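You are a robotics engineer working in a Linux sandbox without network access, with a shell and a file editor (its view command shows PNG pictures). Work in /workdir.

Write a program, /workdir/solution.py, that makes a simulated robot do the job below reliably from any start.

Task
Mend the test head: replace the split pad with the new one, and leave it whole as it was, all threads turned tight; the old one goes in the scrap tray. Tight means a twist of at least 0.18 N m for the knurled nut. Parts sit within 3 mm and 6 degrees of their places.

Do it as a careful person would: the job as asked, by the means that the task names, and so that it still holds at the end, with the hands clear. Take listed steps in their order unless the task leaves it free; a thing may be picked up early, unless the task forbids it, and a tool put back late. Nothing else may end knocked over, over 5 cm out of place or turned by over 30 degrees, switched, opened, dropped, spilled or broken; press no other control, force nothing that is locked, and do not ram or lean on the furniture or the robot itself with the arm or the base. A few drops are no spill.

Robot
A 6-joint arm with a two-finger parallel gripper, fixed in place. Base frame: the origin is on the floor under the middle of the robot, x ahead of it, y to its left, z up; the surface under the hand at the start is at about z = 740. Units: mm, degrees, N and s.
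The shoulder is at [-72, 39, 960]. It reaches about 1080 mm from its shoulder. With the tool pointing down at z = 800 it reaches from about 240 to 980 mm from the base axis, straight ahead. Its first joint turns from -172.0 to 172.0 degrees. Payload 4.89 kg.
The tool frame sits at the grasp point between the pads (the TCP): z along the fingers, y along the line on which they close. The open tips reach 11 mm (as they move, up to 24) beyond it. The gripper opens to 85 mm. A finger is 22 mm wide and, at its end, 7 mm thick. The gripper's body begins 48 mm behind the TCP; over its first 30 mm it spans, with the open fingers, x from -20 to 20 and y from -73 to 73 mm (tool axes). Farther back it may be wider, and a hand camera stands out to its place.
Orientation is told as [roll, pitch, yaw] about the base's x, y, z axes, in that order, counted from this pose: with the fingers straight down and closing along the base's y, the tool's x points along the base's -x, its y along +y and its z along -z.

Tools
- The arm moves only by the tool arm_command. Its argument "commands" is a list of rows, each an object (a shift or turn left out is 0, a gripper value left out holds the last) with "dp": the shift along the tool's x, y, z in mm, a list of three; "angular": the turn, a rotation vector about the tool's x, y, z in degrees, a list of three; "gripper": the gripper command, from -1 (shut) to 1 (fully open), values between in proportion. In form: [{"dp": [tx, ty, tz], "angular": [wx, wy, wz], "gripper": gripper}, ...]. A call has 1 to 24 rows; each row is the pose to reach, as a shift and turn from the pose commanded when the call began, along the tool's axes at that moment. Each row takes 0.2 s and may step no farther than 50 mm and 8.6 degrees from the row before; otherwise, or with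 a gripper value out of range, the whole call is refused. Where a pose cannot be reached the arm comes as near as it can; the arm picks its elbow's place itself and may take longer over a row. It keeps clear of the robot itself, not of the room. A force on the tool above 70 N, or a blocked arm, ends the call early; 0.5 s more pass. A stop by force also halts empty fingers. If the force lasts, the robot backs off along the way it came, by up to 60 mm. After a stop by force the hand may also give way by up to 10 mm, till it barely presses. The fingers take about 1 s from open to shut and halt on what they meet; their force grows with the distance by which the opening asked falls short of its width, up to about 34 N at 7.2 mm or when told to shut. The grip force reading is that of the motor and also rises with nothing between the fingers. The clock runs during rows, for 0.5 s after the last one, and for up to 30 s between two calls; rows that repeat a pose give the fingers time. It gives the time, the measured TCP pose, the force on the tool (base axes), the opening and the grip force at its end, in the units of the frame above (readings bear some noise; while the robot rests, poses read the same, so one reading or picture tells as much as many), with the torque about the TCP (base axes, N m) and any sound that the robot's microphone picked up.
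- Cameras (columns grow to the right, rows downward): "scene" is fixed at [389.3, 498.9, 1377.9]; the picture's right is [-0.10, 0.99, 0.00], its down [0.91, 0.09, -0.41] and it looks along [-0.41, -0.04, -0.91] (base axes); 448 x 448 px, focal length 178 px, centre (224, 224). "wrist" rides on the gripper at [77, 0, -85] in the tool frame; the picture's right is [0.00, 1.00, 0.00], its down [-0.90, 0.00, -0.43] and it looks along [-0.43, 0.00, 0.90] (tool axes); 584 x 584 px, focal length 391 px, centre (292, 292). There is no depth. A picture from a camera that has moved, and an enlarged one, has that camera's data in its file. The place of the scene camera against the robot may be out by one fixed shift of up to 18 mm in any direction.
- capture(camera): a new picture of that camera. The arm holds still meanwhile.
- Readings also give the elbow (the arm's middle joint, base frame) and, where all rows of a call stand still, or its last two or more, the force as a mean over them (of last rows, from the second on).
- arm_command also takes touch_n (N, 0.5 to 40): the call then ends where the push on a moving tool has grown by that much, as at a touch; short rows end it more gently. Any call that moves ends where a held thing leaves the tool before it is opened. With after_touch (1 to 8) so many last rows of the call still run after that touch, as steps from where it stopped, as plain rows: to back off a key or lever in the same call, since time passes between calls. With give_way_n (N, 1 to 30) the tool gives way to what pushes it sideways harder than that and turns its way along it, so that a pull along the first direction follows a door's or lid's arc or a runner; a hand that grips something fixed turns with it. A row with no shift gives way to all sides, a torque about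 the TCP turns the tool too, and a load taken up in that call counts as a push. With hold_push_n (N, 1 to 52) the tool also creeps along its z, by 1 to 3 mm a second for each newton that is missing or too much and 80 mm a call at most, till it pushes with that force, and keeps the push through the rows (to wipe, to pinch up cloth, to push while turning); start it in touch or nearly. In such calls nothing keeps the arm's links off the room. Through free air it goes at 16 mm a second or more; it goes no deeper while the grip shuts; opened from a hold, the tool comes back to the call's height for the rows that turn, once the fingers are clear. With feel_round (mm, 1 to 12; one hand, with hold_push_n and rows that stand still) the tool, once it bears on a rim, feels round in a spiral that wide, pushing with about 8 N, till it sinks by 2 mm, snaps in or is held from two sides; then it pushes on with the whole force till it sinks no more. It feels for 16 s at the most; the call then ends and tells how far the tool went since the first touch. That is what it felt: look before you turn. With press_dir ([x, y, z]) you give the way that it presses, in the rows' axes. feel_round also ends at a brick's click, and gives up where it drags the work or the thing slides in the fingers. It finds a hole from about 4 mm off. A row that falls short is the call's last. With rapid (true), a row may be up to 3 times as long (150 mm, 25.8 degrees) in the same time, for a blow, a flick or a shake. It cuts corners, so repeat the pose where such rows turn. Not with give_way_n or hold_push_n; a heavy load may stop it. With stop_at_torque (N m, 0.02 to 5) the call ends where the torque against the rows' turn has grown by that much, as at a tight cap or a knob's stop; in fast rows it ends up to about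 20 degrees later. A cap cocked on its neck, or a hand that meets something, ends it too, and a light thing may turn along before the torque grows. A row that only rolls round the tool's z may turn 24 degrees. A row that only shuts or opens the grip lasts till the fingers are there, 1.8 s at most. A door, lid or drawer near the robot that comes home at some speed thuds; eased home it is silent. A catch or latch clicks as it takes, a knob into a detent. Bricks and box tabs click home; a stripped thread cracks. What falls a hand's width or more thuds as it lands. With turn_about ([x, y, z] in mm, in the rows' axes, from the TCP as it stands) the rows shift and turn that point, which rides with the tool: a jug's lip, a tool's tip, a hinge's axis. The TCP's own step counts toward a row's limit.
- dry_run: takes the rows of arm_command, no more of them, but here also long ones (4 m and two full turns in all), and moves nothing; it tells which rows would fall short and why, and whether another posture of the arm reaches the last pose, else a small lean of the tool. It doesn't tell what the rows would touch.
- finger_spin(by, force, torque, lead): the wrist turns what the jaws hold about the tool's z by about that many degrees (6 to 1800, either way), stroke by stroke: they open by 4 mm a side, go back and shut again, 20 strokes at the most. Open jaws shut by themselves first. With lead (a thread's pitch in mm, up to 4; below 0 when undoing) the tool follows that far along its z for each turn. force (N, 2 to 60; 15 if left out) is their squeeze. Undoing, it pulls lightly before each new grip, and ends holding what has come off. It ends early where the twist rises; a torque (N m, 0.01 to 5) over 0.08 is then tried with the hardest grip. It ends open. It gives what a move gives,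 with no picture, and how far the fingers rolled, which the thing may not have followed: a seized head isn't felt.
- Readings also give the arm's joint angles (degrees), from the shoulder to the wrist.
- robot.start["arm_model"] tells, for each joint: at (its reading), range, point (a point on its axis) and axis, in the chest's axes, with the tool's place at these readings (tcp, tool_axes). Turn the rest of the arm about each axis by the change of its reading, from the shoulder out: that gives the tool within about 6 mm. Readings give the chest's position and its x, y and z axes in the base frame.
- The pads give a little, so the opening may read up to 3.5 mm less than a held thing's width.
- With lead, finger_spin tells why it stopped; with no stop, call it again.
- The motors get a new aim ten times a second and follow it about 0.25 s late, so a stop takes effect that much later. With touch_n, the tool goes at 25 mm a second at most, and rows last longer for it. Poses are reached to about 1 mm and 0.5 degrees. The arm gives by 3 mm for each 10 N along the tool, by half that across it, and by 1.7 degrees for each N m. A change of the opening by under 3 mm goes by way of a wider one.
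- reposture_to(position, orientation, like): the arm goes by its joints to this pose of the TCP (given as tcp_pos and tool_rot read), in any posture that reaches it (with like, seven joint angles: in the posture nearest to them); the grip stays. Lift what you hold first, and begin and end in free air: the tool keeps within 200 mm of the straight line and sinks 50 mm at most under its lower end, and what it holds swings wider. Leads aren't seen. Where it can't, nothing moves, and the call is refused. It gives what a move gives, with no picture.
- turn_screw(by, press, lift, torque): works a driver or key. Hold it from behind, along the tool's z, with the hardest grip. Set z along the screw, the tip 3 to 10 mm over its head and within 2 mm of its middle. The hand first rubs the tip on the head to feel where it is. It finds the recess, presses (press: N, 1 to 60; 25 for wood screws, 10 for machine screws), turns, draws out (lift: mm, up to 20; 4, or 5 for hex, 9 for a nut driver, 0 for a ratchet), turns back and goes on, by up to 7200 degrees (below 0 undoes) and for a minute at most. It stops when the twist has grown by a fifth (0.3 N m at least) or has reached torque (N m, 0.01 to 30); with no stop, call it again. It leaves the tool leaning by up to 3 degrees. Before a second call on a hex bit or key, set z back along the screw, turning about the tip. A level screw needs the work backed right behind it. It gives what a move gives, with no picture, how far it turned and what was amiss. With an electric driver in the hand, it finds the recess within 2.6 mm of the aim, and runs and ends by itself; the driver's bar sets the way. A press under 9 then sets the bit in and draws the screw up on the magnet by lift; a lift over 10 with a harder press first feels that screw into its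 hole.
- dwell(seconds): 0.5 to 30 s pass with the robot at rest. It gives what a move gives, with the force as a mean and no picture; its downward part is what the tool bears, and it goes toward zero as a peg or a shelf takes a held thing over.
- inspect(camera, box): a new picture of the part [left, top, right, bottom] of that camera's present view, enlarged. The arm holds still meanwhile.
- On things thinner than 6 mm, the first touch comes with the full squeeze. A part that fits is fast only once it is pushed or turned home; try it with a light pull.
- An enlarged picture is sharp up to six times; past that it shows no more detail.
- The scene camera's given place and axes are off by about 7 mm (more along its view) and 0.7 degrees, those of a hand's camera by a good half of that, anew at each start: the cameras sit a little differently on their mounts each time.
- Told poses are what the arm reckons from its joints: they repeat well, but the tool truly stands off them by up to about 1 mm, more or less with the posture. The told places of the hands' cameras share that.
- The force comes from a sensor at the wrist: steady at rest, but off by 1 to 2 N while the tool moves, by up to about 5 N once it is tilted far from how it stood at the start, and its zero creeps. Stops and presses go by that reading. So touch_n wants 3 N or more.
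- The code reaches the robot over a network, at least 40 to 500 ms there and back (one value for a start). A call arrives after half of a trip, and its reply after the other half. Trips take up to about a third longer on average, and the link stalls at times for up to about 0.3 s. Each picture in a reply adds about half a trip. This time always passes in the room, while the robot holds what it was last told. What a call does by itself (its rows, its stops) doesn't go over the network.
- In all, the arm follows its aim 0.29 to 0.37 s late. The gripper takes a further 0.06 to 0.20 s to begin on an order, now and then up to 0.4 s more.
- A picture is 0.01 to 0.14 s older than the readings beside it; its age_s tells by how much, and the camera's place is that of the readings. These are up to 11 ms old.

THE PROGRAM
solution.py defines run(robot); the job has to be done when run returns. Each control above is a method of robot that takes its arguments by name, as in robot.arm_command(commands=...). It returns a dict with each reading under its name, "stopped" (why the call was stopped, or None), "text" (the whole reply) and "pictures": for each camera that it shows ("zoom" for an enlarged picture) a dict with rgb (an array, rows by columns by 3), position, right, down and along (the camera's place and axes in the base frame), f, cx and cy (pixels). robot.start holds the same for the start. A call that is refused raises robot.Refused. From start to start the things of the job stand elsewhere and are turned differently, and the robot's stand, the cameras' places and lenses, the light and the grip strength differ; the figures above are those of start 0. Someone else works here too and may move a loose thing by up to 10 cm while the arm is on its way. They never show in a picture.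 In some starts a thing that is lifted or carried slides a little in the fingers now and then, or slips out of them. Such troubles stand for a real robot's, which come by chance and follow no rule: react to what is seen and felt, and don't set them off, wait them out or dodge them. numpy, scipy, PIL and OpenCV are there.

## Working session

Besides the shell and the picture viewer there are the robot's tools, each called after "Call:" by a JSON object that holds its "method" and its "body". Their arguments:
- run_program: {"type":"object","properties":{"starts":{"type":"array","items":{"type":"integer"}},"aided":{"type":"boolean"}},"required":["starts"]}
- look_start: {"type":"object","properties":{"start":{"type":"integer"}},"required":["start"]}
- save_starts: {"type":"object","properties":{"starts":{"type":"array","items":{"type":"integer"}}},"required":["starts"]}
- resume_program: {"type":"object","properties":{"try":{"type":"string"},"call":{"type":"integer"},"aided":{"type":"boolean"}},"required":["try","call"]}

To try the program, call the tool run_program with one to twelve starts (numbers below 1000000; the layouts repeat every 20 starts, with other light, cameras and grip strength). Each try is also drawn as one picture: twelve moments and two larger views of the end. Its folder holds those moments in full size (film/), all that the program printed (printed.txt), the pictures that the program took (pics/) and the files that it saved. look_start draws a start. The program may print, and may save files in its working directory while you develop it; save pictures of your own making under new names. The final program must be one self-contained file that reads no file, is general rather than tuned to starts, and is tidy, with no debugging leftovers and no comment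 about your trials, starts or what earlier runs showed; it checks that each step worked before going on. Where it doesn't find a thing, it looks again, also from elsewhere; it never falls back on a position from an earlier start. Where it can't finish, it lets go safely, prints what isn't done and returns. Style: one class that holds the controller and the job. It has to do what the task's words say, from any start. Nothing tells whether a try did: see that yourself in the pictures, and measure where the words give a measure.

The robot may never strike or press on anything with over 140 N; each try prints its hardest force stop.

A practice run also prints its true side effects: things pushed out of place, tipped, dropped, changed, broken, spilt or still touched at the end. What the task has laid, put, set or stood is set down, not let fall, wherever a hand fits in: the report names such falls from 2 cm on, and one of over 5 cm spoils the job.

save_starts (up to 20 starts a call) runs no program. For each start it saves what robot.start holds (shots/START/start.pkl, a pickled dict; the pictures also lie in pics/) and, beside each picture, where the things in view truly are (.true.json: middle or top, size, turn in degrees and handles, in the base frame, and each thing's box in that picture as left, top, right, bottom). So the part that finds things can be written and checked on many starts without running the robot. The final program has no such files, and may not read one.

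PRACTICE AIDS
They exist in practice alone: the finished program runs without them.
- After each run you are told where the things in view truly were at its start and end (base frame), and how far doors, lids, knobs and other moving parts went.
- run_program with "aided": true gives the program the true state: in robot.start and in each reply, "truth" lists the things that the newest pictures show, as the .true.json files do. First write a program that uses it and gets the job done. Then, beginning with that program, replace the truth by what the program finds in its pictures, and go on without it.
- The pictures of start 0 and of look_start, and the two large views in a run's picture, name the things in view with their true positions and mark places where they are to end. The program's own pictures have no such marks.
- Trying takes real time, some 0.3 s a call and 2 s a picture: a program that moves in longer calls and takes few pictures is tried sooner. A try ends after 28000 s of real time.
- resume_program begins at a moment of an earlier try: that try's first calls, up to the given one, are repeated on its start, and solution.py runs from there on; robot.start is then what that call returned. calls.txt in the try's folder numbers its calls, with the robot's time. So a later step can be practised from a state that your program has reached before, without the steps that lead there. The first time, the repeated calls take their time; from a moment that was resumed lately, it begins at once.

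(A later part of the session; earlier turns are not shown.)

```bash
cd /workdir && sed -n 800,1200p core.py; cat dbg.py inj.py ed1.py off4.py
```

```text
        return pose

    def see_held(self):
        """Measures how the held part sits in the fingers."""
        name, (p, R) = self.held.name, self.measured()
        shape = PARTS[name][0]
        waist, axes = p + R @ (self.held.p + self.held.R[:, 2] * shape.waist), R @ self.held.R
        view = self.zoom(waist, 75 if shape is HOLDER else 34)
        turns = (R[:, 1], R[:, 2]) if shape is HOLDER else (R[:, 1],)
        for span, swing in ((4, 6), (14, 36)):
            tilted = [self.turn(R[:, 1] * angle) @ axes for angle in range(-swing, swing + 1, 3)]
            guesses = [self.pose(waist - each[:, 2] * shape.waist, each) for each in tilted]
            pose = self.match_part(view, name, guesses, span, (R[:, 0], R[:, 2], R[:, 1]), turns)
            if pose.support > 0.6:
                break
        if pose.support < 0.4:
            self.fingers(SHUT)
            raise self.Retry(f"the {name} sits askew in the fingers")
        self.held = self.pose(view.tool.R.T @ (pose.p - view.tool.p), view.tool.R.T @ pose.R, name=name)

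    # ------------------------------------------------------------------ handling parts

    def grip_point(self, shape, pose, R):
        """Where the TCP goes to take a part that stands or lies at pose with the tool turned to R."""
        slant, upright = abs(R[2, 0]), self.tilt(pose.R) < 10
        waist = pose.p + pose.R[:, 2] * shape.waist
        depth = (shape.waist - shape.floor - 11 * slant) / -R[2, 2] if upright else 4.0
        depth = min(depth, (waist[2] - self.bench - 1.3 - 11 * slant) / -R[2, 2])
        return waist + R[:, 2] * (depth - self.tip(shape.width))

    def grasp(self, name, point):
        """Goes down over a part from just above it and shuts the fingers."""
        if self.touch(point, step=5, force=6) and np.linalg.norm(self.p - point) > 2.5:
            raise self.Retry(f"the fingers met something on their way round the {name}")
        self.fingers(SHUT)
        self.note_grip(name)

    def note_grip(self, name):
        """Checks by their opening that the fingers have the part, and notes how."""
        shape, pose = PARTS[name][0], self.at[name]
        if not shape.width - 3 < self.reading["opening"] < 2 * shape.half[1] + 2:
            self.fingers(2 * shape.half[1] + 14)
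            raise self.Retry(f"the fingers missed the {name}")
        axes = pose.R
        if shape is not HOLDER:
            axes = axes @ self.axes(self.bearing(axes.T @ self.R[:, 1]) - 90)
        self.held = self.pose(self.R.T @ (pose.p - self.p), self.R.T @ axes, name=name)

    def grasp_on_head(self, name, yaw=None):
        shape, pose = PARTS[name][0], self.at[name]
        if yaw is None:
            yaw = self.holder_yaw() if shape is HOLDER else self.easy_yaw(pose.p)
        R = self.axes(yaw) @ TOOL_DOWN
        point = self.grip_point(shape, pose, R)
        self.travel(np.r_[point[:2], max(self.bench + 160, point[2] + 25)], R, shape.width + 16)
        self.grasp(name, point)

    def holder_yaw(self):
        """The yaw across the head that suits the wrist best."""
        mid = self.mid_yaw(self.head.p)
        return mid + (self.bearing(self.head.R[:, 0]) - mid + 90) % 180 - 90

    def choose(self, options, opening, rise, skip=None):
        """Of (cost, p, R), the cheapest pose with room for the hand, in reach there and after the rise."""
        rated = []
        for cost, p, R in options:
            room = self.hand_room([(p, R), (p - R[:, 2] * 35, R)], opening, skip)
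            if room > -3:
                rated.append((cost + 40 * max(0, 14 - room), p, R))
        for _, p, R in sorted(rated, key=lambda option: option[0]):
            if self.reaches(p, R) and self.reaches(p + UP * rise, R):
                return p, R
        raise self.Retry("the hand has no room there")

    def pick_up(self, name):
        """Takes a part from the bench; one that isn't upright is taken so that it can be righted."""
        shape, pose = PARTS[name][0], self.at[name]
        tilt, opening = self.tilt(pose.R), shape.width + 18
        wish = self.mid_yaw(pose.p) + STROKE / 2 if shape is NUT else self.easy_yaw(pose.p)
        if shape is HOLDER:
            flip = self.holder_yaw() - self.bearing(self.head.R[:, 0])
            wish = self.bearing(pose.R[:, 0]) + flip
            grips = [(wish + turn, lean, turn + 12 * abs(lean)) for turn in (0, 180) for lean in (0, -10, 10, -25, 25)]
        elif tilt < 10:
            grips = [(wish + turn, lean, 0.3 * abs(turn) + 12 * abs(lean))
                     for turn in range(-180, 180, 15) for lean in (0, -7, 7, -16, 16, -28, 28)]
        elif tilt > 170:
            opening = 2 * shape.half[1] + 14
            grips = [(yaw, lean, abs(lean + 55)) for yaw in range(0, 360, 15) for lean in (-55, 30, -25, 0)]
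        else:
            toward = self.bearing(pose.R[:, 2])
            grips = [(toward + 180 * (lean < 0), lean, abs(min(tilt, 90) - (35 if lean < 0 else 65) - abs(lean)))
                     for lean in (-58, -45, -25, -10, 0, 15, 32)]
        options = []
        for yaw, lean, cost in grips:
            R = self.axes(yaw, lean) @ TOOL_DOWN
            options.append((cost, self.grip_point(shape, pose, R), R))
        point, R = self.choose(options, opening, 40, name)
        self.travel(point - R[:, 2] * 35, R, opening)
        view = self.zoom(pose.p + pose.R[:, 2] * shape.height / 2, shape.half[0] + 16)
        pose = self.match_part(view, name, [pose], 6)
        if pose.support < 0.35:
            raise self.Retry(f"the {name} is no longer where it was seen")
        self.at[name] = pose
        self.grasp(name, self.grip_point(shape, pose, R))
        self.move(self.p + UP * 25, step=15)

    def placing(self, foot, axes):
        """The tool pose that gives the held part this pose."""
        R = axes @ self.held.R.T
        return foot - R @ self.held.p, R

    def held_lean(self):
        """How far the tool leans toward its camera when the held part is upright."""
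        x, _, z = self.held.R[:, 2]
        return np.degrees(np.arctan2(-x, -z))

    def free_spots(self, radius):
        """Bare places on the bench for a part of this radius, the handiest first."""
        clear = np.minimum(self.depth(self.bare), self.distances()) - radius
        out = np.linalg.norm(self.grid, axis=-1)
        merit = (5 * np.minimum(clear, 55) + np.minimum(-self.beyond, 110)
                 - np.abs(np.linalg.norm(self.grid - self.head.p[:2], axis=-1) - 150) - 0.2 * out)
        merit[(clear < 15) | (out < 400) | (out > 820)] = -np.inf
        while np.isfinite(merit.max()):
            spot = self.grid[np.unravel_index(merit.argmax(), merit.shape)]
            merit[np.linalg.norm(self.grid - spot, axis=-1) < 60] = -np.inf
            yield np.r_[spot, self.bench]

    def set_down(self, spot):
        """Lowers the held part onto this spot by feel and lets go; tells whether the spot was free.

        The part is set as nearly upright as the hand can lean, and tipped outward only to gain reach.
        """
        name = self.held.name
        shape, lean = PARTS[name][0], self.held_lean()
        tilt = (lean - np.clip(lean, -62, 36)) * np.sign(self.held.R[1, 1])
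        wish = self.bearing(self.at[name].R[:, 1]) - 90
        opening, hover = self.reading["opening"] + 14, TRAY_RIM + 6
        options = []
        for outward in (0, 7, 14, 22, 32):
            for turn in range(-180, 180, 15):
                axes = self.turn(self.axes(self.bearing(spot))[:, 1] * -outward) @ self.axes(wish + turn, tilt)
                foot = spot + UP * (hover - self.lowest(shape, axes))
                options.append((abs(turn) + 40 * outward, *self.placing(foot, axes)))
        p, R = self.choose(options, opening, -hover)
        self.travel(p, R)
        down = p - UP * hover
        if self.touch(down + UP * 7, step=5, force=5) or self.touch(down - UP * 12):
            if self.p[2] - down[2] < 12:
                self.fingers(opening)
                self.move(self.p - R[:, 2] * 35, step=15)
                return True
        self.move(p)
        return False

    def park(self):
        """Sets the held part down on a bare place, and looks round for one if none is known."""
        radius = PARTS[self.held.name][0].half[0]
        views = self.search(self.foreground(), near=False)
        while not any(self.set_down(spot) for _, spot in zip(range(3), self.free_spots(radius))):
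            if not next(views, None):
                raise self.Retry("no free place was found on the bench")

    def lift_off(self, name):
        """Draws the held part straight up, clear of the head."""
        shape = PARTS[name][0]
        rise = self.bench + shape.entry + 6 - self.at[name].p[2]
        if self.touch(self.p + UP * rise, step=3, force=35 if shape is NOSE else 12):
            self.fingers(shape.width + 14)
            raise self.Retry(f"the {name} does not come off")

    def lower_onto_head(self, name):
        """Feeds the held part onto its stud, feeling round for it where it doesn't go on at once."""
        shape, seat = PARTS[name][0], self.seat(name)
        yaw = self.mid_yaw(seat) + STROKE / 2 if shape is NUT else self.easy_yaw(seat)
        if shape is HOLDER:
            yaw = self.holder_yaw() + 180 * (self.held.R[1, 1] < 0)
        rest = seat + UP * THREAD_START * (shape is NUT)
        over = np.r_[seat[:2], self.bench + shape.entry + 4]
        axes = self.axes(yaw)
        self.travel(*self.placing(over + UP * 12, axes))
        misses = [np.zeros(3)] * 2 + [self.axes(135 * k)[:, 0] * (0.9 + 0.15 * k) for k in range(10)]
        for miss in misses:
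            self.see_held()
            self.move(*self.placing(over + miss, axes), step=5, rest=1, touch_n=6)
            self.trim()
            self.move(*self.placing(over + miss - UP * 2, axes))
            felt = self.touch(self.placing(rest + miss - UP * 5, axes)[0], force=5)
            if felt and self.at[name].p[2] - rest[2] < (4 if shape is NOSE else 1.7):
                return
            self.move(self.placing(over + UP * 4, axes)[0], step=8, rest=1)
        raise self.Retry(f"the {name} does not go onto its stud")

    def press_nose(self):
        """Pushes the held nose harder and harder till it is heard to snap home."""
        home = self.p
        for give in (2, 3.5, 5, 7):
            if not self.nose_fast:
                self.move(home - UP * give, step=1.5, rest=1)
        self.move(home, step=2, rest=1)

    # ------------------------------------------------------------------ nuts

    def regrip_nut(self, name, yaw, rise):
        """Lets go of a nut that stands this high on its thread, rolls back to a yaw and takes it again."""
        self.held = None
        self.note_nut(name, rise)
        R = self.axes(yaw) @ TOOL_DOWN
        p = self.grip_point(NUT, self.at[name], R)
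        eased = np.r_[self.p[:2], p[2]], self.R
        if self.follow([eased, (*eased, NUT.width + 10)] + self.line(*eased, p, R) + [(p, R), (p, R), (p, R, SHUT)]):
            raise self.Retry(f"the fingers met something on their way round the {name}")
        self.note_grip(name)

    def note_nut(self, name, rise):
        self.at[name] = self.pose(self.seat(name) + UP * np.clip(rise, 0, THREAD_START), self.head.R)

    def undo_nut(self, name):
        """Turns a nut off, stroke by stroke, till it follows a light pull; it is then still held."""
        start = self.mid_yaw(self.seat(name)) - STROKE / 2
        rise = self.at[name].p[2] - self.seat(name)[2]
        self.note_nut(name, rise)
        self.grasp_on_head(name, start)
        for _ in range(16):
            poses = self.rolled(-STROKE, PITCH * STROKE / 360)
            p, R = poses[-1]
            if self.follow(poses + [(p + UP * 3.5, R)] * 3, stop_at_torque=1.5):
                self.fingers(NUT.width + 10)
                raise self.Retry(f"the {name} does not turn")
            if self.measured()[0][2] - p[2] > 2.3 and self.load()[0] > -2.5:
                if not self.touch(self.p + UP * 4, step=1.5):
                    return
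            rise += PITCH * STROKE / 360
            self.regrip_nut(name, start, rise)
        raise self.Retry(f"the {name} does not come off its thread")

    def start_nut(self, name):
        """Gives the held nut its first half turn, about its own axis and pressing lightly."""
        foot, yaw = self.p + self.R @ self.held.p, self.bearing(self.R @ self.held.R[:, 0])
        self.follow([self.placing(foot - UP * (0.6 + PITCH * angle / 360), self.axes(yaw - angle))
                     for angle in range(8, 193, 8)], stop_at_torque=2 * SNUG)
        self.note_nut(name, THREAD_START - PITCH / 2)

    def run_nut_down(self, name):
        """Turns a started nut till it is snug; the fingers are round it."""
        start = self.mid_yaw(self.seat(name)) + STROKE / 2
        rise = self.at[name].p[2] - self.seat(name)[2]
        for _ in range(14):
            self.regrip_nut(name, start, rise)
            if self.follow(self.rolled(STROKE, -PITCH * STROKE / 360 - 0.3), stop_at_torque=SNUG):
                return
            rise -= PITCH * STROKE / 360
        raise self.Retry(f"the {name} turns without getting tight")

    def tighten(self, name):
        """Turns a snug nut on in small steps till the twist, read at rest, shows that it is tight."""
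        start = self.mid_yaw(self.seat(name)) + STROKE / 2
        self.note_nut(name, 0)
        self.grasp_on_head(name, start)
        twists = []
        for _ in range(120):
            if self.split(self.p, self.R)[1] < start - STROKE + 15:
                self.regrip_nut(name, start, 0)
            angle = np.interp(max(twists, default=TIGHT), (0.04, 0.09, 0.15), (20, 7, 3))
            poses = self.rolled(angle, step=angle / 1.9)
            self.follow(poses + poses[-1:])
            twists.append(self.load()[1])
            if sum(twist > TIGHT for twist in twists) == 3 or twists[-1] > 1.4 * TIGHT:
                self.fingers(NUT.width + 12)
                self.move(self.p + UP * 30, step=15)
                print(f"The {name} is tight at {twists[-1]:.2f} N m.")
                return
        raise self.Retry(f"the {name} is not tight yet")

    # ------------------------------------------------------------------ the job

    def survey(self):
        head = self.find_head()
        self.set_head(head.p, head.R)
        self.find_tray()
        self.calibrate()
        self.look_from(self.foreground(), 370, self.mid_yaw(self.foreground()))
        self.capture()

    def remove(self, name, again):
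        """Takes a part off the head; the split pad goes in the tray, the others on the bench."""
        scrap = name == "split pad"
        if again:
            if scrap:
                self.find_tray()
            pose = self.locate(name)
            if not self.on_head(name) and (not scrap or self.in_tray(pose.p)):
                return
        if not self.on_head(name):
            self.pick_up(name)
        else:
            self.undo_nut(name) if name in NUTS else self.grasp_on_head(name)
            self.lift_off(name)
        if not scrap:
            self.park()
            return
        self.find_tray()
        if not self.set_down(np.r_[self.tray.p[:2], self.bench + TRAY_FLOOR]):
            raise self.Retry("the floor of the tray was not felt")
        self.find_tray()
        if not self.in_tray(self.locate(name).p):
            raise self.Retry("the split pad is not in the tray")

    def install(self, name):
        """Fetches a part, fits it on the head and checks by eye that it is seated."""
        shape = PARTS[name][0]
        self.locate(name)
        if self.on_head(name):
            self.grasp_on_head(name)
            if shape is NUT:
                self.held = None
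            else:
                self.lift_off(name)
        else:
            self.pick_up(name)
        if self.held:
            self.see_held()
            if abs(self.held_lean()) > 10:
                self.park()
                raise self.Retry(f"the {name} was set down for a straighter grip")
            self.lower_onto_head(name)
            if shape is NOSE:
                self.press_nose()
            if shape is NUT:
                self.start_nut(name)
        if shape is NUT:
            self.run_nut_down(name)
        self.fingers(shape.width + 14)
        self.move(np.r_[self.p[:2], self.bench + 160], step=15)
        if shape is NOSE and not self.nose_fast:
            self.feel_top(name, 7)
            if not self.nose_fast:
                raise self.Retry("the nose has not snapped home")
        pose = self.see_on_head(name)
        if not pose or abs(pose.p[2] - self.seat(name)[2]) > 2:
            raise self.Retry(f"the {name} is not seen on its seat")
        self.at[name] = self.pose(self.seat(name), self.head.R)

    def persist(self, step):
        """Runs step(again) till it goes through."""
        for attempt in range(ATTEMPTS):
            try:
                if attempt:
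                    self.recover()
                return step(attempt > 0)
            except self.Retry as trouble:
                print(f"Trying again: {trouble}.")
        raise self.Unfinished("a step failed too often")

    def recover(self):
        """Gets the hand empty and into free air."""
        if self.held and self.on_head(self.held.name):
            shape = PARTS[self.held.name][0]
            if self.at[self.held.name].p[2] < self.bench + shape.entry - 2:
                self.fingers(shape.width + 14)
        if self.held:
            self.park()
        elif 8 < self.reading["opening"] and self.reading["grip_force"] > 5:
            self.fingers(self.reading["opening"] + 12)
        self.move(self.within_reach(self.p + UP * 30, self.R), step=15, rest=6)

    def work(self):
        steps = [("find the test head and the tray", lambda again: self.survey()),
                 ("find the new pad", lambda again: self.locate("new pad"))]
        steps += [(f"take off the {name}", lambda again, name=name: self.remove(name, again))
                  for name in (*NUTS, "holder", "nose", "split pad")]
        steps += [(f"fit the {name}", lambda again, name=name: self.install(name))
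                  for name in ("new pad", "nose", "holder", *NUTS)]
        steps += [(f"tighten the {name}", lambda again, name=name: self.tighten(name)) for name in (NUTS[1], *NUTS)]
        steps += [("check the scrap tray", lambda again: self.remove("split pad", True))]
        try:
            while steps:
                self.persist(steps[0][1])
                steps.pop(0)
            print("The test head is mended and the split pad is in the scrap tray.")
        except (self.Unfinished, self.robot.Refused) as trouble:
            print(f"Stopped: {trouble}. Not done: {'; '.join(label for label, _ in steps)}.")
        try:
            self.recover()
            self.travel(self.within_reach(np.r_[self.p[:2], self.bench + 260], self.R), self.R, WIDE)
        except (self.Retry, self.robot.Refused) as trouble:
            print(f"The hand could not be drawn clear: {trouble}.")


def run(robot):
    Mender(robot).work()


# ---- development hooks (not part of the final program)
import functools, time as _t
np.set_printoptions(suppress=True, precision=2, linewidth=200)
def _f(x):
    if isinstance(x, SimpleNamespace) and hasattr(x,'p') and not hasattr(x,'rgb'):
        return f"<{x.p} yaw{Mender.bearing(x.R[:,1])-90:.1f} tilt{Mender.tilt(x.R):.1f} s{getattr(x,'support',-1):.2f}>"
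    if isinstance(x,(str,bool,int)) or x is None: return str(x)
    if isinstance(x,float): return f"{x:.2f}"
    if isinstance(x,np.ndarray) and x.size<=6: return str(x)
    return '.'
def _wrap(name, after=None, before=False):
    fn=getattr(Mender,name)
    def w(self,*a,**k):
        if before: print(f"[{self.reading['time_s']:.0f} c{_N[0]}] == {name}",*map(_f,a))
        r=fn(self,*a,**k)
        if not before: print(f"  [{self.reading['time_s']:.0f} c{_N[0]}] {name}",*map(_f,a),'->',_f(r),after(self,r,*a) if after else '')
        return r
    setattr(Mender,name,w)
_N=[0]; _K=[0]
for _n in ('remove','install','tighten','recover','survey'): _wrap(_n,before=True)
_wrap('find_head'); _wrap('see_on_head',lambda s,r,n:(r.p-s.seat(n)) if r else ''); _wrap('see_lying'); _wrap('set_down')
_wrap('adjust',lambda s,r,*a:f"{s.mount} {s.shift} {_f(s.head)}")
_wrap('find_tray',lambda s,r:_f(s.tray)+str(np.array(s.tray.size)))
_wrap('see_held',lambda s,r:f"{s.held.p} lean {s.held_lean():.1f} s{_S[0]:.2f}")
_S=[0]
_match=Mender.match
def _m(self,view,model,*a):
    r=_match(self,view,model,*a); _S[0]=r.support
    if not hasattr(view,'k'): _K[0]+=1; view.k=_K[0]; view.best=-1
    if r.support>view.best:
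        view.best=r.support
        im=np.clip(view.rgb,0,255).astype(np.uint8)[...,::-1].copy()
        pts=self.outline(view,model,r)[0]
        for u in (self.project(view,pts) if len(pts) else []): cv2.circle(im,(int(round(u[0])),int(round(u[1]))),2,(255,0,255),-1)
        cv2.putText(im,f"c{_N[0]} s{r.support:.2f}",(5,35),0,1.2,(0,255,255),3)
        cv2.imwrite(f"fit_{_N[0]:03d}.jpg",im)
    return r
Mender.match=_m
class _Spy:
    def __init__(s,r): s.r=r; s.start=r.start; s.Refused=r.Refused
    def __getattr__(s,n):
        def call(**k):
            _N[0]+=1; o=getattr(s.r,n)(**k)
            if n=='arm_command':
                opt={a:round(b,2) for a,b in k.items() if a!='commands'}
                snd=[l for l in o['text'].split('\n') if 'sound' in l or 'heard' in l]
                if o['stopped'] or snd or 'stop_at_torque' in k:
                    print(f"      c{_N[0]} {opt} {o['tcp_pos']} {o['tool_rot']} F{o['force']} Tz{o['torque'][2]} op{o['opening']}",(o['stopped'] or '')[8:50],*snd)
            return o
        return call
import pickle
_rec=Mender.recover
def _r(self):
    if 'truth' in self.reading: print('   TRUTH',' | '.join(f"{t['name'][:8]} {t.get('centre')} y{t['yaw']} t{t.get('tilt')}" for t in self.reading['truth'] if t['name'][:4] in ('knur','pad ','cent','spli','new ')))
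    return _rec(self)
Mender.recover=_r
import builtins
_LOG=open('log.txt','w'); _OUT=[]
def print(*a):
    t=' '.join(map(str,a)); _LOG.write(t+'\n'); _LOG.flush()
    if not t.startswith((' ','[')): builtins.print(f"c{_N[0]}",t)
_persist=Mender.persist; _STEP=[0]; _SKIP=[0]
def _p(self,step):
    _STEP[0]+=1
    if _STEP[0]<=_SKIP[0]: return
    d={k:v for k,v in self.__dict__.items() if k not in ('robot','grid')}
    if _STEP[0]>1: pickle.dump((_STEP[0]-1,_N[0],d),open(f'state_{_N[0]}.pkl','wb'))
    return _persist(self,step)
Mender.persist=_p
def run(robot):
    if 'RESUME' in globals():
        m=Mender.__new__(Mender); _SKIP[0],_N[0],d=pickle.load(open(RESUME,'rb'))
        m.__dict__.update(d); m.robot=_Spy(robot); m.reading=robot.start
        t=np.arange(m.corner,-m.corner,m.cell); m.grid=np.stack(np.meshgrid(t,t,indexing='ij'),-1)
        if 'PRE' in globals(): PRE(m)
        m.work()
    else: Mender(_Spy(robot)).work()

# ---- fault injection (development only)
_M=[]
_init=Mender.__init__
def _i(self,robot):
    _M.append(self); _init(self,robot)
    global _RNG; _RNG=np.random.default_rng(int(np.asarray(robot.start['pictures']['wrist']['rgb'],int).sum())+SEED)
Mender.__init__=_i
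_DROPS={}
_ga=_Spy.__getattr__
def _g(s,n):
    f=_ga(s,n)
    def call(**k):
        m=_M[0] if _M else None
        if n=='arm_command' and m and m.held and 'stop_at_torque' not in k and len(k['commands'])>2 and not any('gripper' in r for r in k['commands']):
            name=m.held.name; rows=k['commands']
            if _DROPS.get((name,_STEP[0]),0)<1 and _RNG.random()<RATE*len(rows)*(0.25 if 'touch_n' in k else 1):
                j=int(_RNG.integers(len(rows))); _DROPS[(name,_STEP[0])]=1
                rows=[dict(r) for r in (rows+[rows[-1]]*9)[:max(j+9,0)]][:24]
                if j+4<len(rows):
                    rows[j]['gripper']=(m.reading['opening']+5)/85*2-1; rows[j+4]['gripper']=-1.0
                    where=m.p+m.R@rows[j]['dp']
                    f(commands=rows); o=f(commands=[{'gripper':-1.0}]*3)
                    o=dict(o,stopped='the held thing left the tool')
                    print('DROP',name,(where-m.head.p).round(),'->',[((np.array(t['centre'])-m.head.p).round().tolist(),t.get('tilt')) for t in s.r.capture(camera='wrist')['truth'] if t['name'].split()[-1]==name.split()[-1] and (name[-3:]!='pad' or t['name']==name)]); _N[0]+=1
                    return o
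        return f(**k)
    return call
_Spy.__getattr__=_g
import re
s=open('core.py').read()
def rep(a,b):
    global s
    assert s.count(a)==1,(s.count(a),a)
    s=s.replace(a,b)
def method(name,new):
    global s
    m=re.search(r'    def '+name+r'\(.*?(?=\n    (?:def |@staticmethod|# -----)|\n\ndef )',s,re.S)
    s=s[:m.start()]+(new.strip('\n')+'\n' if new else '')+s[m.end()+(0 if new else 1):]
import pickle, json, glob, numpy as np, types, sys
from PIL import Image
import core
from core import *
np.set_printoptions(suppress=True,precision=2,linewidth=200)
def load(run):
    f=sorted(glob.glob(run+'/state_*.pkl'),key=lambda f:int(f.split('_')[-1][:-4]))[-1]
    m=Mender.__new__(Mender); m.__dict__.update(pickle.load(open(f,'rb'))[2])
    t=np.arange(m.corner,-m.corner,m.cell); m.grid=np.stack(np.meshgrid(t,t,indexing='ij'),-1)
    return m
def pic(m,f,opening):
    j=json.load(open(f[:-4]+'.json')); j['rgb']=np.array(Image.open(f).convert('RGB'))
    R=np.transpose([j[k] for k in('right','down','along')]); s=m.first_view
    Rt=R@s.told.R.T@s.tool.R; pt=j['position']-m.shift+R@s.told.R.T@(s.tool.p-s.told.p+m.shift)
    m.reading=dict(m.reading,tcp_pos=pt,tool_rot=Rotation.from_matrix(Rt@TOOL_DOWN).as_euler('xyz',degrees=True),opening=opening)
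    m.p,m.R=pt,Rt
    return m.develop(j)
```

```bash
cd /workdir && grep -n "" runs/020_start21/log.txt | sed -n '/DROP split/,$p' | cut -c1-260 | head -60; echo ------; grep -n "" runs/020_start23/log.txt | cut -c1-260 | tail -60
```

```text
45:DROP split pad [196. -19. 175.] -> []
46:Trying again: the split pad slipped out of the fingers.
47:   TRUTH new pad [389.0, 584.0, 752.0] y-18.0 t0 | pad hold [368.0, 449.0, 745.0] y0.0 t0 | centring [168.0, 664.0, 749.0] y0.0 t0 | knurled  [276.0, 544.0, 749.0] y-90.0 t0 | knurled  [196.0, 584.0, 749.0] y-93.0 t0
48:[308 c114] == recover
49:[311 c115] == remove split pad True
50:  [312 c117] find_tray -> . <[586.67 656.84 740.  ] yaw-257.1 tilt0.0 s-1.00>[120.22 100.72]
51:  [318 c122] see_lying split pad [431.27 642.8  740.  ] -> None 
52:  [321 c125] see_lying split pad [444.41 640.25 740.  ] -> <[432.66 645.12 764.93] yaw0.0 tilt180.0 s0.57> 
53:Trying again: the split pad is no longer where it was seen.
54:   TRUTH new pad [389.0, 584.0, 752.0] y-18.0 t0 | pad hold [368.0, 449.0, 745.0] y0.0 t0 | centring [168.0, 664.0, 749.0] y0.0 t0 | knurled  [276.0, 544.0, 749.0] y-90.0 t0 | knurled  [196.0, 584.0, 749.0] y-93.0 t0 | split pa [432.0, 644.0, 758.0] y4.0 t2
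55:[329 c128] == recover
56:[332 c129] == remove split pad True
57:  [334 c131] find_tray -> . <[586.65 656.47 740.  ] yaw-256.9 tilt0.0 s-1.00>[120.29 100.47]
58:  [337 c134] see_lying split pad [430.23 643.62 740.  ] -> None 
59:  [341 c137] see_lying split pad [429.61 642.45 740.  ] -> None 
60:  [344 c140] see_lying split pad [430.04 643.63 740.  ] -> None 
61:  [347 c143] see_lying split pad [429.56 644.08 740.  ] -> None 
62:  [351 c146] see_lying split pad [430.86 643.92 740.  ] -> None 
63:  [354 c149] see_lying split pad [430.7  642.99 740.  ] -> None 
64:  [357 c152] see_lying split pad [430.51 641.58 740.  ] -> None 
65:  [361 c155] see_lying split pad [429.77 642.21 740.  ] -> None 
66:  [364 c158] see_lying split pad [442.05 649.71 740.  ] -> None 
67:  [378 c167] see_lying split pad [430.17 641.44 740.  ] -> None 
68:  [384 c172] see_lying split pad [429.2  642.38 740.  ] -> None 
69:Stopped: the split pad was not found. Not done: take off the split pad; fit the new pad; fit the nose; fit the holder; fit the first nut; fit the second nut; tighten the second nut; tighten the first nut; tighten the second nut; check the scrap tray.
70:   TRUTH new pad [389.0, 584.0, 752.0] y-18.0 t0 | pad hold [368.0, 449.0, 745.0] y0.0 t0 | centring [168.0, 664.0, 749.0] y0.0 t0 | knurled  [276.0, 544.0, 749.0] y-90.0 t0 | knurled  [196.0, 584.0, 749.0] y-93.0 t0 | split pa [432.0, 644.0, 758.0] y4.0 t2
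71:[387 c174] == recover
------
101:  [540 c254] see_lying second nut [-21.89 482.24 740.3 ] -> <[-20.98 490.45 753.9 ] yaw-96.8 tilt90.0 s0.56> 
102:Trying again: the second nut is no longer where it was seen.
103:   TRUTH new pad [278.0, 535.0, 832.0] y-133.0 t0 | pad hold [277.0, 535.0, 834.0] y0.0 t1 | centring [278.0, 535.0, 855.0] y0.0 t0 | knurled  [225.0, 535.0, 848.0] y-173.0 t0 | knurled  [-22.0, 481.0, 754.0] y-6.0 t90
104:[545 c256] == recover
105:[548 c257] == install second nut
106:  [550 c260] see_lying second nut [-23.26 482.37 740.3 ] -> <[-21.44 490.21 753.9 ] yaw-96.5 tilt90.0 s0.82> 
107:Trying again: the second nut is no longer where it was seen.
108:   TRUTH new pad [278.0, 535.0, 832.0] y-133.0 t0 | pad hold [277.0, 535.0, 834.0] y0.0 t1 | centring [278.0, 535.0, 855.0] y0.0 t0 | knurled  [225.0, 535.0, 848.0] y-173.0 t0 | knurled  [-22.0, 481.0, 754.0] y-6.0 t90
109:[554 c262] == recover
110:[557 c263] == install second nut
111:  [559 c266] see_lying second nut [-23.45 482.53 740.3 ] -> <[-21.42 490.38 753.9 ] yaw-96.5 tilt90.0 s0.82> 
112:Trying again: the second nut is no longer where it was seen.
113:   TRUTH new pad [278.0, 535.0, 832.0] y-133.0 t0 | pad hold [277.0, 535.0, 834.0] y0.0 t1 | centring [278.0, 535.0, 855.0] y0.0 t0 | knurled  [225.0, 535.0, 848.0] y-173.0 t0 | knurled  [-22.0, 481.0, 754.0] y-6.0 t90
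114:[563 c268] == recover
115:[566 c269] == install second nut
116:  [568 c272] see_lying second nut [-23.43 482.46 740.3 ] -> <[-21.62 490.16 753.9 ] yaw-96.5 tilt90.0 s0.82> 
117:Trying again: the second nut is no longer where it was seen.
118:   TRUTH new pad [278.0, 535.0, 832.0] y-133.0 t0 | pad hold [277.0, 535.0, 834.0] y0.0 t1 | centring [278.0, 535.0, 855.0] y0.0 t0 | knurled  [225.0, 535.0, 848.0] y-173.0 t0 | knurled  [-22.0, 481.0, 754.0] y-6.0 t90
119:[572 c274] == recover
120:[575 c275] == install second nut
121:  [578 c278] see_lying second nut [-22.96 482.51 740.3 ] -> <[-21.39 490.48 753.9 ] yaw-96.5 tilt90.0 s0.83> 
122:Trying again: the second nut is no longer where it was seen.
123:   TRUTH new pad [278.0, 535.0, 832.0] y-133.0 t0 | pad hold [277.0, 535.0, 834.0] y0.0 t1 | centring [278.0, 535.0, 855.0] y0.0 t0 | knurled  [225.0, 535.0, 848.0] y-173.0 t0 | knurled  [-22.0, 481.0, 754.0] y-6.0 t90
124:[582 c280] == recover
125:[584 c281] == install second nut
126:  [587 c284] see_lying second nut [-23.64 482.49 740.3 ] -> <[-21.44 490.49 753.9 ] yaw-96.5 tilt90.0 s0.82> 
127:Trying again: the second nut is no longer where it was seen.
128:   TRUTH new pad [278.0, 535.0, 832.0] y-133.0 t0 | pad hold [277.0, 535.0, 834.0] y0.0 t1 | centring [278.0, 535.0, 855.0] y0.0 t0 | knurled  [225.0, 535.0, 848.0] y-173.0 t0 | knurled  [-22.0, 481.0, 754.0] y-6.0 t90
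129:[591 c286] == recover
130:[594 c287] == install second nut
131:  [596 c290] see_lying second nut [-23.26 482.7  740.3 ] -> <[-21.58 490.52 753.9 ] yaw-96.5 tilt90.0 s0.81> 
132:Trying again: the second nut is no longer where it was seen.
133:   TRUTH new pad [278.0, 535.0, 832.0] y-133.0 t0 | pad hold [277.0, 535.0, 834.0] y0.0 t1 | centring [278.0, 535.0, 855.0] y0.0 t0 | knurled  [225.0, 535.0, 848.0] y-173.0 t0 | knurled  [-22.0, 481.0, 754.0] y-6.0 t90
134:[600 c292] == recover
135:[603 c293] == install second nut
136:  [605 c296] see_lying second nut [-23.27 482.33 740.3 ] -> <[-21.39 490.19 753.9 ] yaw-96.5 tilt90.0 s0.82> 
137:Trying again: the second nut is no longer where it was seen.
138:   TRUTH new pad [278.0, 535.0, 832.0] y-133.0 t0 | pad hold [277.0, 535.0, 834.0] y0.0 t1 | centring [278.0, 535.0, 855.0] y0.0 t0 | knurled  [225.0, 535.0, 848.0] y-173.0 t0 | knurled  [-22.0, 481.0, 754.0] y-6.0 t90
139:[609 c298] == recover
140:[612 c299] == install second nut
141:  [614 c302] see_lying second nut [-23.66 482.45 740.3 ] -> <[-21.59 490.38 753.9 ] yaw-96.4 tilt90.0 s0.81> 
142:Trying again: the second nut is no longer where it was seen.
143:   TRUTH new pad [278.0, 535.0, 832.0] y-133.0 t0 | pad hold [277.0, 535.0, 834.0] y0.0 t1 | centring [278.0, 535.0, 855.0] y0.0 t0 | knurled  [225.0, 535.0, 848.0] y-173.0 t0 | knurled  [-22.0, 481.0, 754.0] y-6.0 t90
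144:[618 c304] == recover
145:[621 c305] == install second nut
146:  [624 c308] see_lying second nut [-23.15 482.36 740.3 ] -> <[-21.46 490.34 753.9 ] yaw-96.5 tilt90.0 s0.81> 
147:Trying again: the second nut is no longer where it was seen.
148:   TRUTH new pad [278.0, 535.0, 832.0] y-133.0 t0 | pad hold [277.0, 535.0, 834.0] y0.0 t1 | centring [278.0, 535.0, 855.0] y0.0 t0 | knurled  [225.0, 535.0, 848.0] y-173.0 t0 | knurled  [-22.0, 481.0, 754.0] y-6.0 t90
149:[627 c310] == recover
150:[630 c311] == install second nut
151:  [633 c314] see_lying second nut [-23.46 482.35 740.3 ] -> <[-21.47 490.33 753.9 ] yaw-96.4 tilt90.0 s0.80> 
152:Trying again: the second nut is no longer where it was seen.
153:   TRUTH new pad [278.0, 535.0, 832.0] y-133.0 t0 | pad hold [277.0, 535.0, 834.0] y0.0 t1 | centring [278.0, 535.0, 855.0] y0.0 t0 | knurled  [225.0, 535.0, 848.0] y-173.0 t0 | knurled  [-22.0, 481.0, 754.0] y-6.0 t90
154:[636 c316] == recover
155:[639 c317] == install second nut
156:  [642 c320] see_lying second nut [-22.83 482.59 740.3 ] -> <[-21.43 490.54 753.9 ] yaw-96.5 tilt90.0 s0.82> 
157:Trying again: the second nut is no longer where it was seen.
158:Stopped: a step failed too often. Not done: fit the second nut; tighten the second nut; tighten the first nut; tighten the second nut; check the scrap tray.
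159:   TRUTH new pad [278.0, 535.0, 832.0] y-133.0 t0 | pad hold [277.0, 535.0, 834.0] y0.0 t1 | centring [278.0, 535.0, 855.0] y0.0 t0 | knurled  [225.0, 535.0, 848.0] y-173.0 t0 | knurled  [-22.0, 481.0, 754.0] y-6.0 t90
160:[646 c322] == recover
```

```bash
cd /workdir && ls runs/020_start21 | tr '\n' ' '; echo; ls runs/020_start21/pics | tail -50 | tr '\n' ' '; echo; ls runs/020_start23 | tr '\n' ' '; cat mont.py
```

```text
calls.txt film film.png fit_002.jpg fit_003.jpg fit_009.jpg fit_011.jpg fit_013.jpg fit_015.jpg fit_017.jpg fit_019.jpg fit_021.jpg fit_030.jpg fit_098.jpg fit_122.jpg fit_125.jpg fit_128.jpg fit_134.jpg fit_137.jpg fit_140.jpg fit_143.jpg fit_146.jpg fit_149.jpg fit_152.jpg fit_155.jpg fit_158.jpg fit_167.jpg fit_172.jpg log.txt pics printed.txt solution.py state_107.pkl state_27.pkl state_30.pkl state_57.pkl state_84.pkl state_98.pkl 
168_wrist.json 168_wrist.png 169_zoom.json 169_zoom.png 171_wrist.json 171_wrist.png 172_zoom.json 172_zoom.png 174_wrist.json 174_wrist.png 175_zoom.json 175_zoom.png 177_wrist.json 177_wrist.png 178_zoom.json 178_zoom.png 181_wrist.json 181_wrist.png 182_zoom.json 182_zoom.png 184_wrist.json 184_wrist.png 185_zoom.json 185_zoom.png 187_wrist.json 187_wrist.png 188_zoom.json 188_zoom.png 190_wrist.json 190_wrist.png 191_zoom.json 191_zoom.png 193_wrist.json 193_wrist.png 195_wrist.json 195_wrist.png 198_wrist.json 198_wrist.png 200_wrist.json 200_wrist.png 201_zoom.json 201_zoom.png 203_wrist.json 203_wrist.png 205_wrist.json 205_wrist.png 206_zoom.json 206_zoom.png 208_wrist.json 208_wrist.png 
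calls.txt film film.png fit_002.jpg fit_003.jpg fit_007.jpg fit_009.jpg fit_011.jpg fit_013.jpg fit_015.jpg fit_017.jpg fit_019.jpg fit_028.jpg fit_086.jpg fit_087.jpg fit_096.jpg fit_127.jpg fit_130.jpg fit_144.jpg fit_146.jpg fit_161.jpg fit_164.jpg fit_166.jpg fit_170.jpg fit_172.jpg fit_179.jpg fit_182.jpg fit_184.jpg fit_188.jpg fit_190.jpg fit_198.jpg fit_201.jpg fit_203.jpg fit_207.jpg fit_209.jpg fit_216.jpg fit_219.jpg fit_221.jpg fit_225.jpg fit_227.jpg fit_251.jpg fit_254.jpg fit_256.jpg fit_260.jpg fit_262.jpg fit_266.jpg fit_268.jpg fit_272.jpg fit_274.jpg fit_278.jpg fit_280.jpg fit_284.jpg fit_286.jpg fit_290.jpg fit_292.jpg fit_296.jpg fit_298.jpg fit_302.jpg fit_304.jpg fit_308.jpg fit_310.jpg fit_314.jpg fit_316.jpg fit_320.jpg fit_322.jpg log.txt pics printed.txt solution.py state_105.pkl state_114.pkl state_161.pkl state_179.pkl state_198.pkl state_216.pkl state_25.pkl state_251.pkl state_28.pkl state_55.pkl state_96.pkl import sys,numpy as np
from PIL import Image
# mont.py out cols rot180 size files...
out,cols,r,size=sys.argv[1],int(sys.argv[2]),int(sys.argv[3]),int(sys.argv[4])
ims=[np.array(Image.open(f).convert('RGB').rotate(r).resize((size,size),Image.LANCZOS)) for f in sys.argv[5:]]
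while len(ims)%cols: ims.append(ims[0]*0)
Image.fromarray(np.vstack([np.hstack(ims[i:i+cols]) for i in range(0,len(ims),cols)])).save(out)
```

```bash
cd /workdir && python3 mont.py /tmp/m.png 4 0 400 runs/020_start21/fit_{122,125,128,134,143,158}.jpg runs/020_start23/fit_{260,262}.jpg; grep adjust runs/020_start21/log.txt
```

```text
  [28 c21] adjust . 740.19 -> None [-4.13 -0.11  0.39 -0.11  0.25 -0.05] [-0.51  1.33  0.  ] <[328.19 684.74 740.19] yaw-0.0 tilt0.0 s-1.00>
  [36 c25] adjust . 740.00 -> None [-4.13 -0.19  0.56 -0.11  0.25 -0.05] [-0.51  1.33  0.  ] <[328.19 684.74 740.  ] yaw-0.0 tilt0.0 s-1.00>
```

View /tmp/m.png

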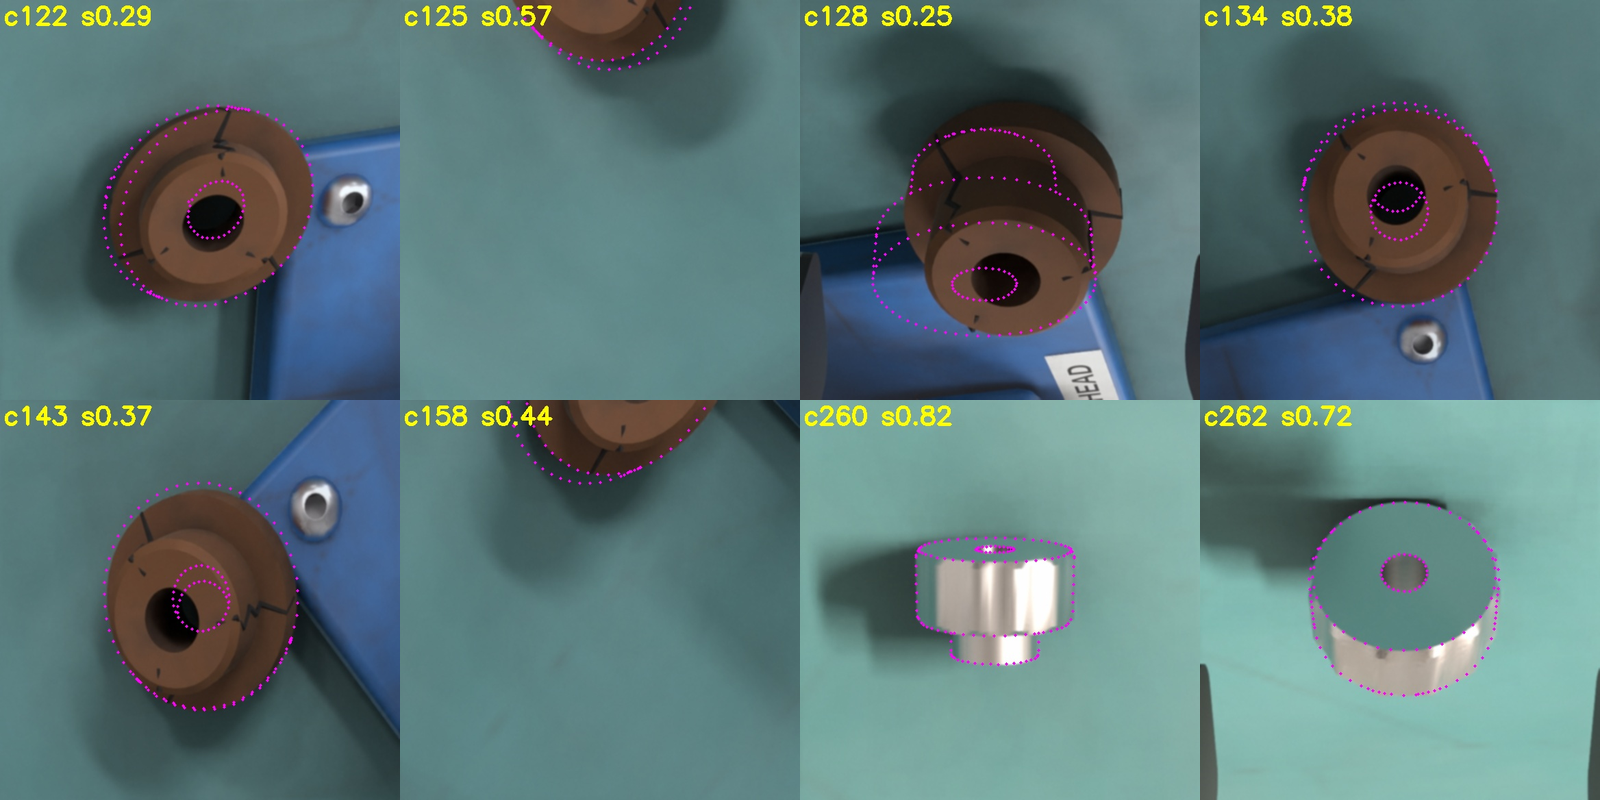

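```bash
cd /workdir && grep -l "slipped out" runs/01[0-9]_*/log.txt runs/01[0-9]_*/printed.txt 2>/dev/null; for f in $(grep -l "slipped out" runs/01[0-9]_*/log.txt); do echo $f; grep -B4 -A8 "slipped out" $f | cut -c1-330; done; ls runs | tr '\n' ' '
```

```text
runs/019_start3/log.txt
runs/019_start3/printed.txt
runs/019_start3/log.txt
[323 c132] == install nose
  [325 c135] see_lying nose [346.32 664.15 739.6 ] -> <[347.67 663.98 739.6 ] yaw0.0 tilt0.0 s0.81> 
  [333 c141] see_held -> None [ 0.23  0.04 25.14] lean 0.2 s0.87
      c142 {} [288.3, 554.6, 895.9] [0.4, -0.1, -14.8] F[-0.7, -0.6, 0.6] Tz0.0 op0.0 in row 9: the held thing left the tool; th heard: thud
Trying again: the nose slipped out of the fingers.
   TRUTH new pad [278.0, 535.0, 832.0] y-121.0 t0 | pad hold [213.0, 689.0, 745.0] y0.0 t0 | centring [347.0, 655.0, 749.0] y0.0 t0 | knurled  [136.0, 450.0, 749.0] y-89.0 t0 | knurled  [112.0, 533.0, 749.0] y-104.0 t0 | split pa [499.0, 595.0, 756.0] y0.0 t0
[336 c142] == recover
[338 c143] == install nose
  [340 c145] see_on_head nose -> None 
  [342 c148] see_lying nose [343.79 652.49 739.6 ] -> <[346.6  654.58 739.6 ] yaw0.0 tilt0.0 s0.80> 
  [350 c154] see_held -> None [ 0.43  0.07 25.27] lean 0.1 s0.87
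  [353 c156] see_held -> None [ 0.54  0.06 25.13] lean 0.1 s0.85
      c159 {'touch_n': 5} [277.6, 534.6, 871.0] [-0.1, 0.0, -14.9] F[-0.2, -0.2, -2.0] Tz-0.02 op20.5 in row 9: the force on the tool changed by heard: snap
002_start1 003_start0 004_start0 005_start0 006_start0 007_start0 008_start0 008_start10 008_start11 008_start15 009_start0 010_start0 011_start0 012_start0 013_start0 014_start0 015_start0 016_start0 016_start11 017_start0 017_start15 018_start0 018_start1 018_start10 018_start11 018_start15 018_start2 019_start12 019_start13 019_start14 019_start16 019_start17 019_start3 019_start4 019_start5 019_start6 019_start7 019_start8 019_start9 020_start16 020_start18 020_start19 020_start21 020_start23 020_start6 020_start7 020_start8 
```

```bash
cd /workdir && ls runs/020_start21/pics | grep png | head -80 | tr '\n' ' '; python3 mont.py /tmp/m.png 3 0 584 runs/020_start21/pics/{171,177,184}_wrist.png
```

```text
000_scene.png 000_wrist.png 002_wrist.png 003_zoom.png 006_wrist.png 008_wrist.png 011_zoom.png 013_zoom.png 016_zoom.png 018_zoom.png 020_zoom.png 023_zoom.png 025_zoom.png 034_wrist.png 036_wrist.png 037_zoom.png 120_wrist.png 125_wrist.png 126_zoom.png 144_wrist.png 147_wrist.png 149_wrist.png 152_wrist.png 153_zoom.png 155_wrist.png 156_zoom.png 159_zoom.png 162_wrist.png 165_wrist.png 166_zoom.png 168_wrist.png 169_zoom.png 171_wrist.png 172_zoom.png 174_wrist.png 175_zoom.png 177_wrist.png 178_zoom.png 181_wrist.png 182_zoom.png 184_wrist.png 185_zoom.png 187_wrist.png 188_zoom.png 190_wrist.png 191_zoom.png 193_wrist.png 195_wrist.png 198_wrist.png 200_wrist.png 201_zoom.png 203_wrist.png 205_wrist.png 206_zoom.png 208_wrist.png 
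```

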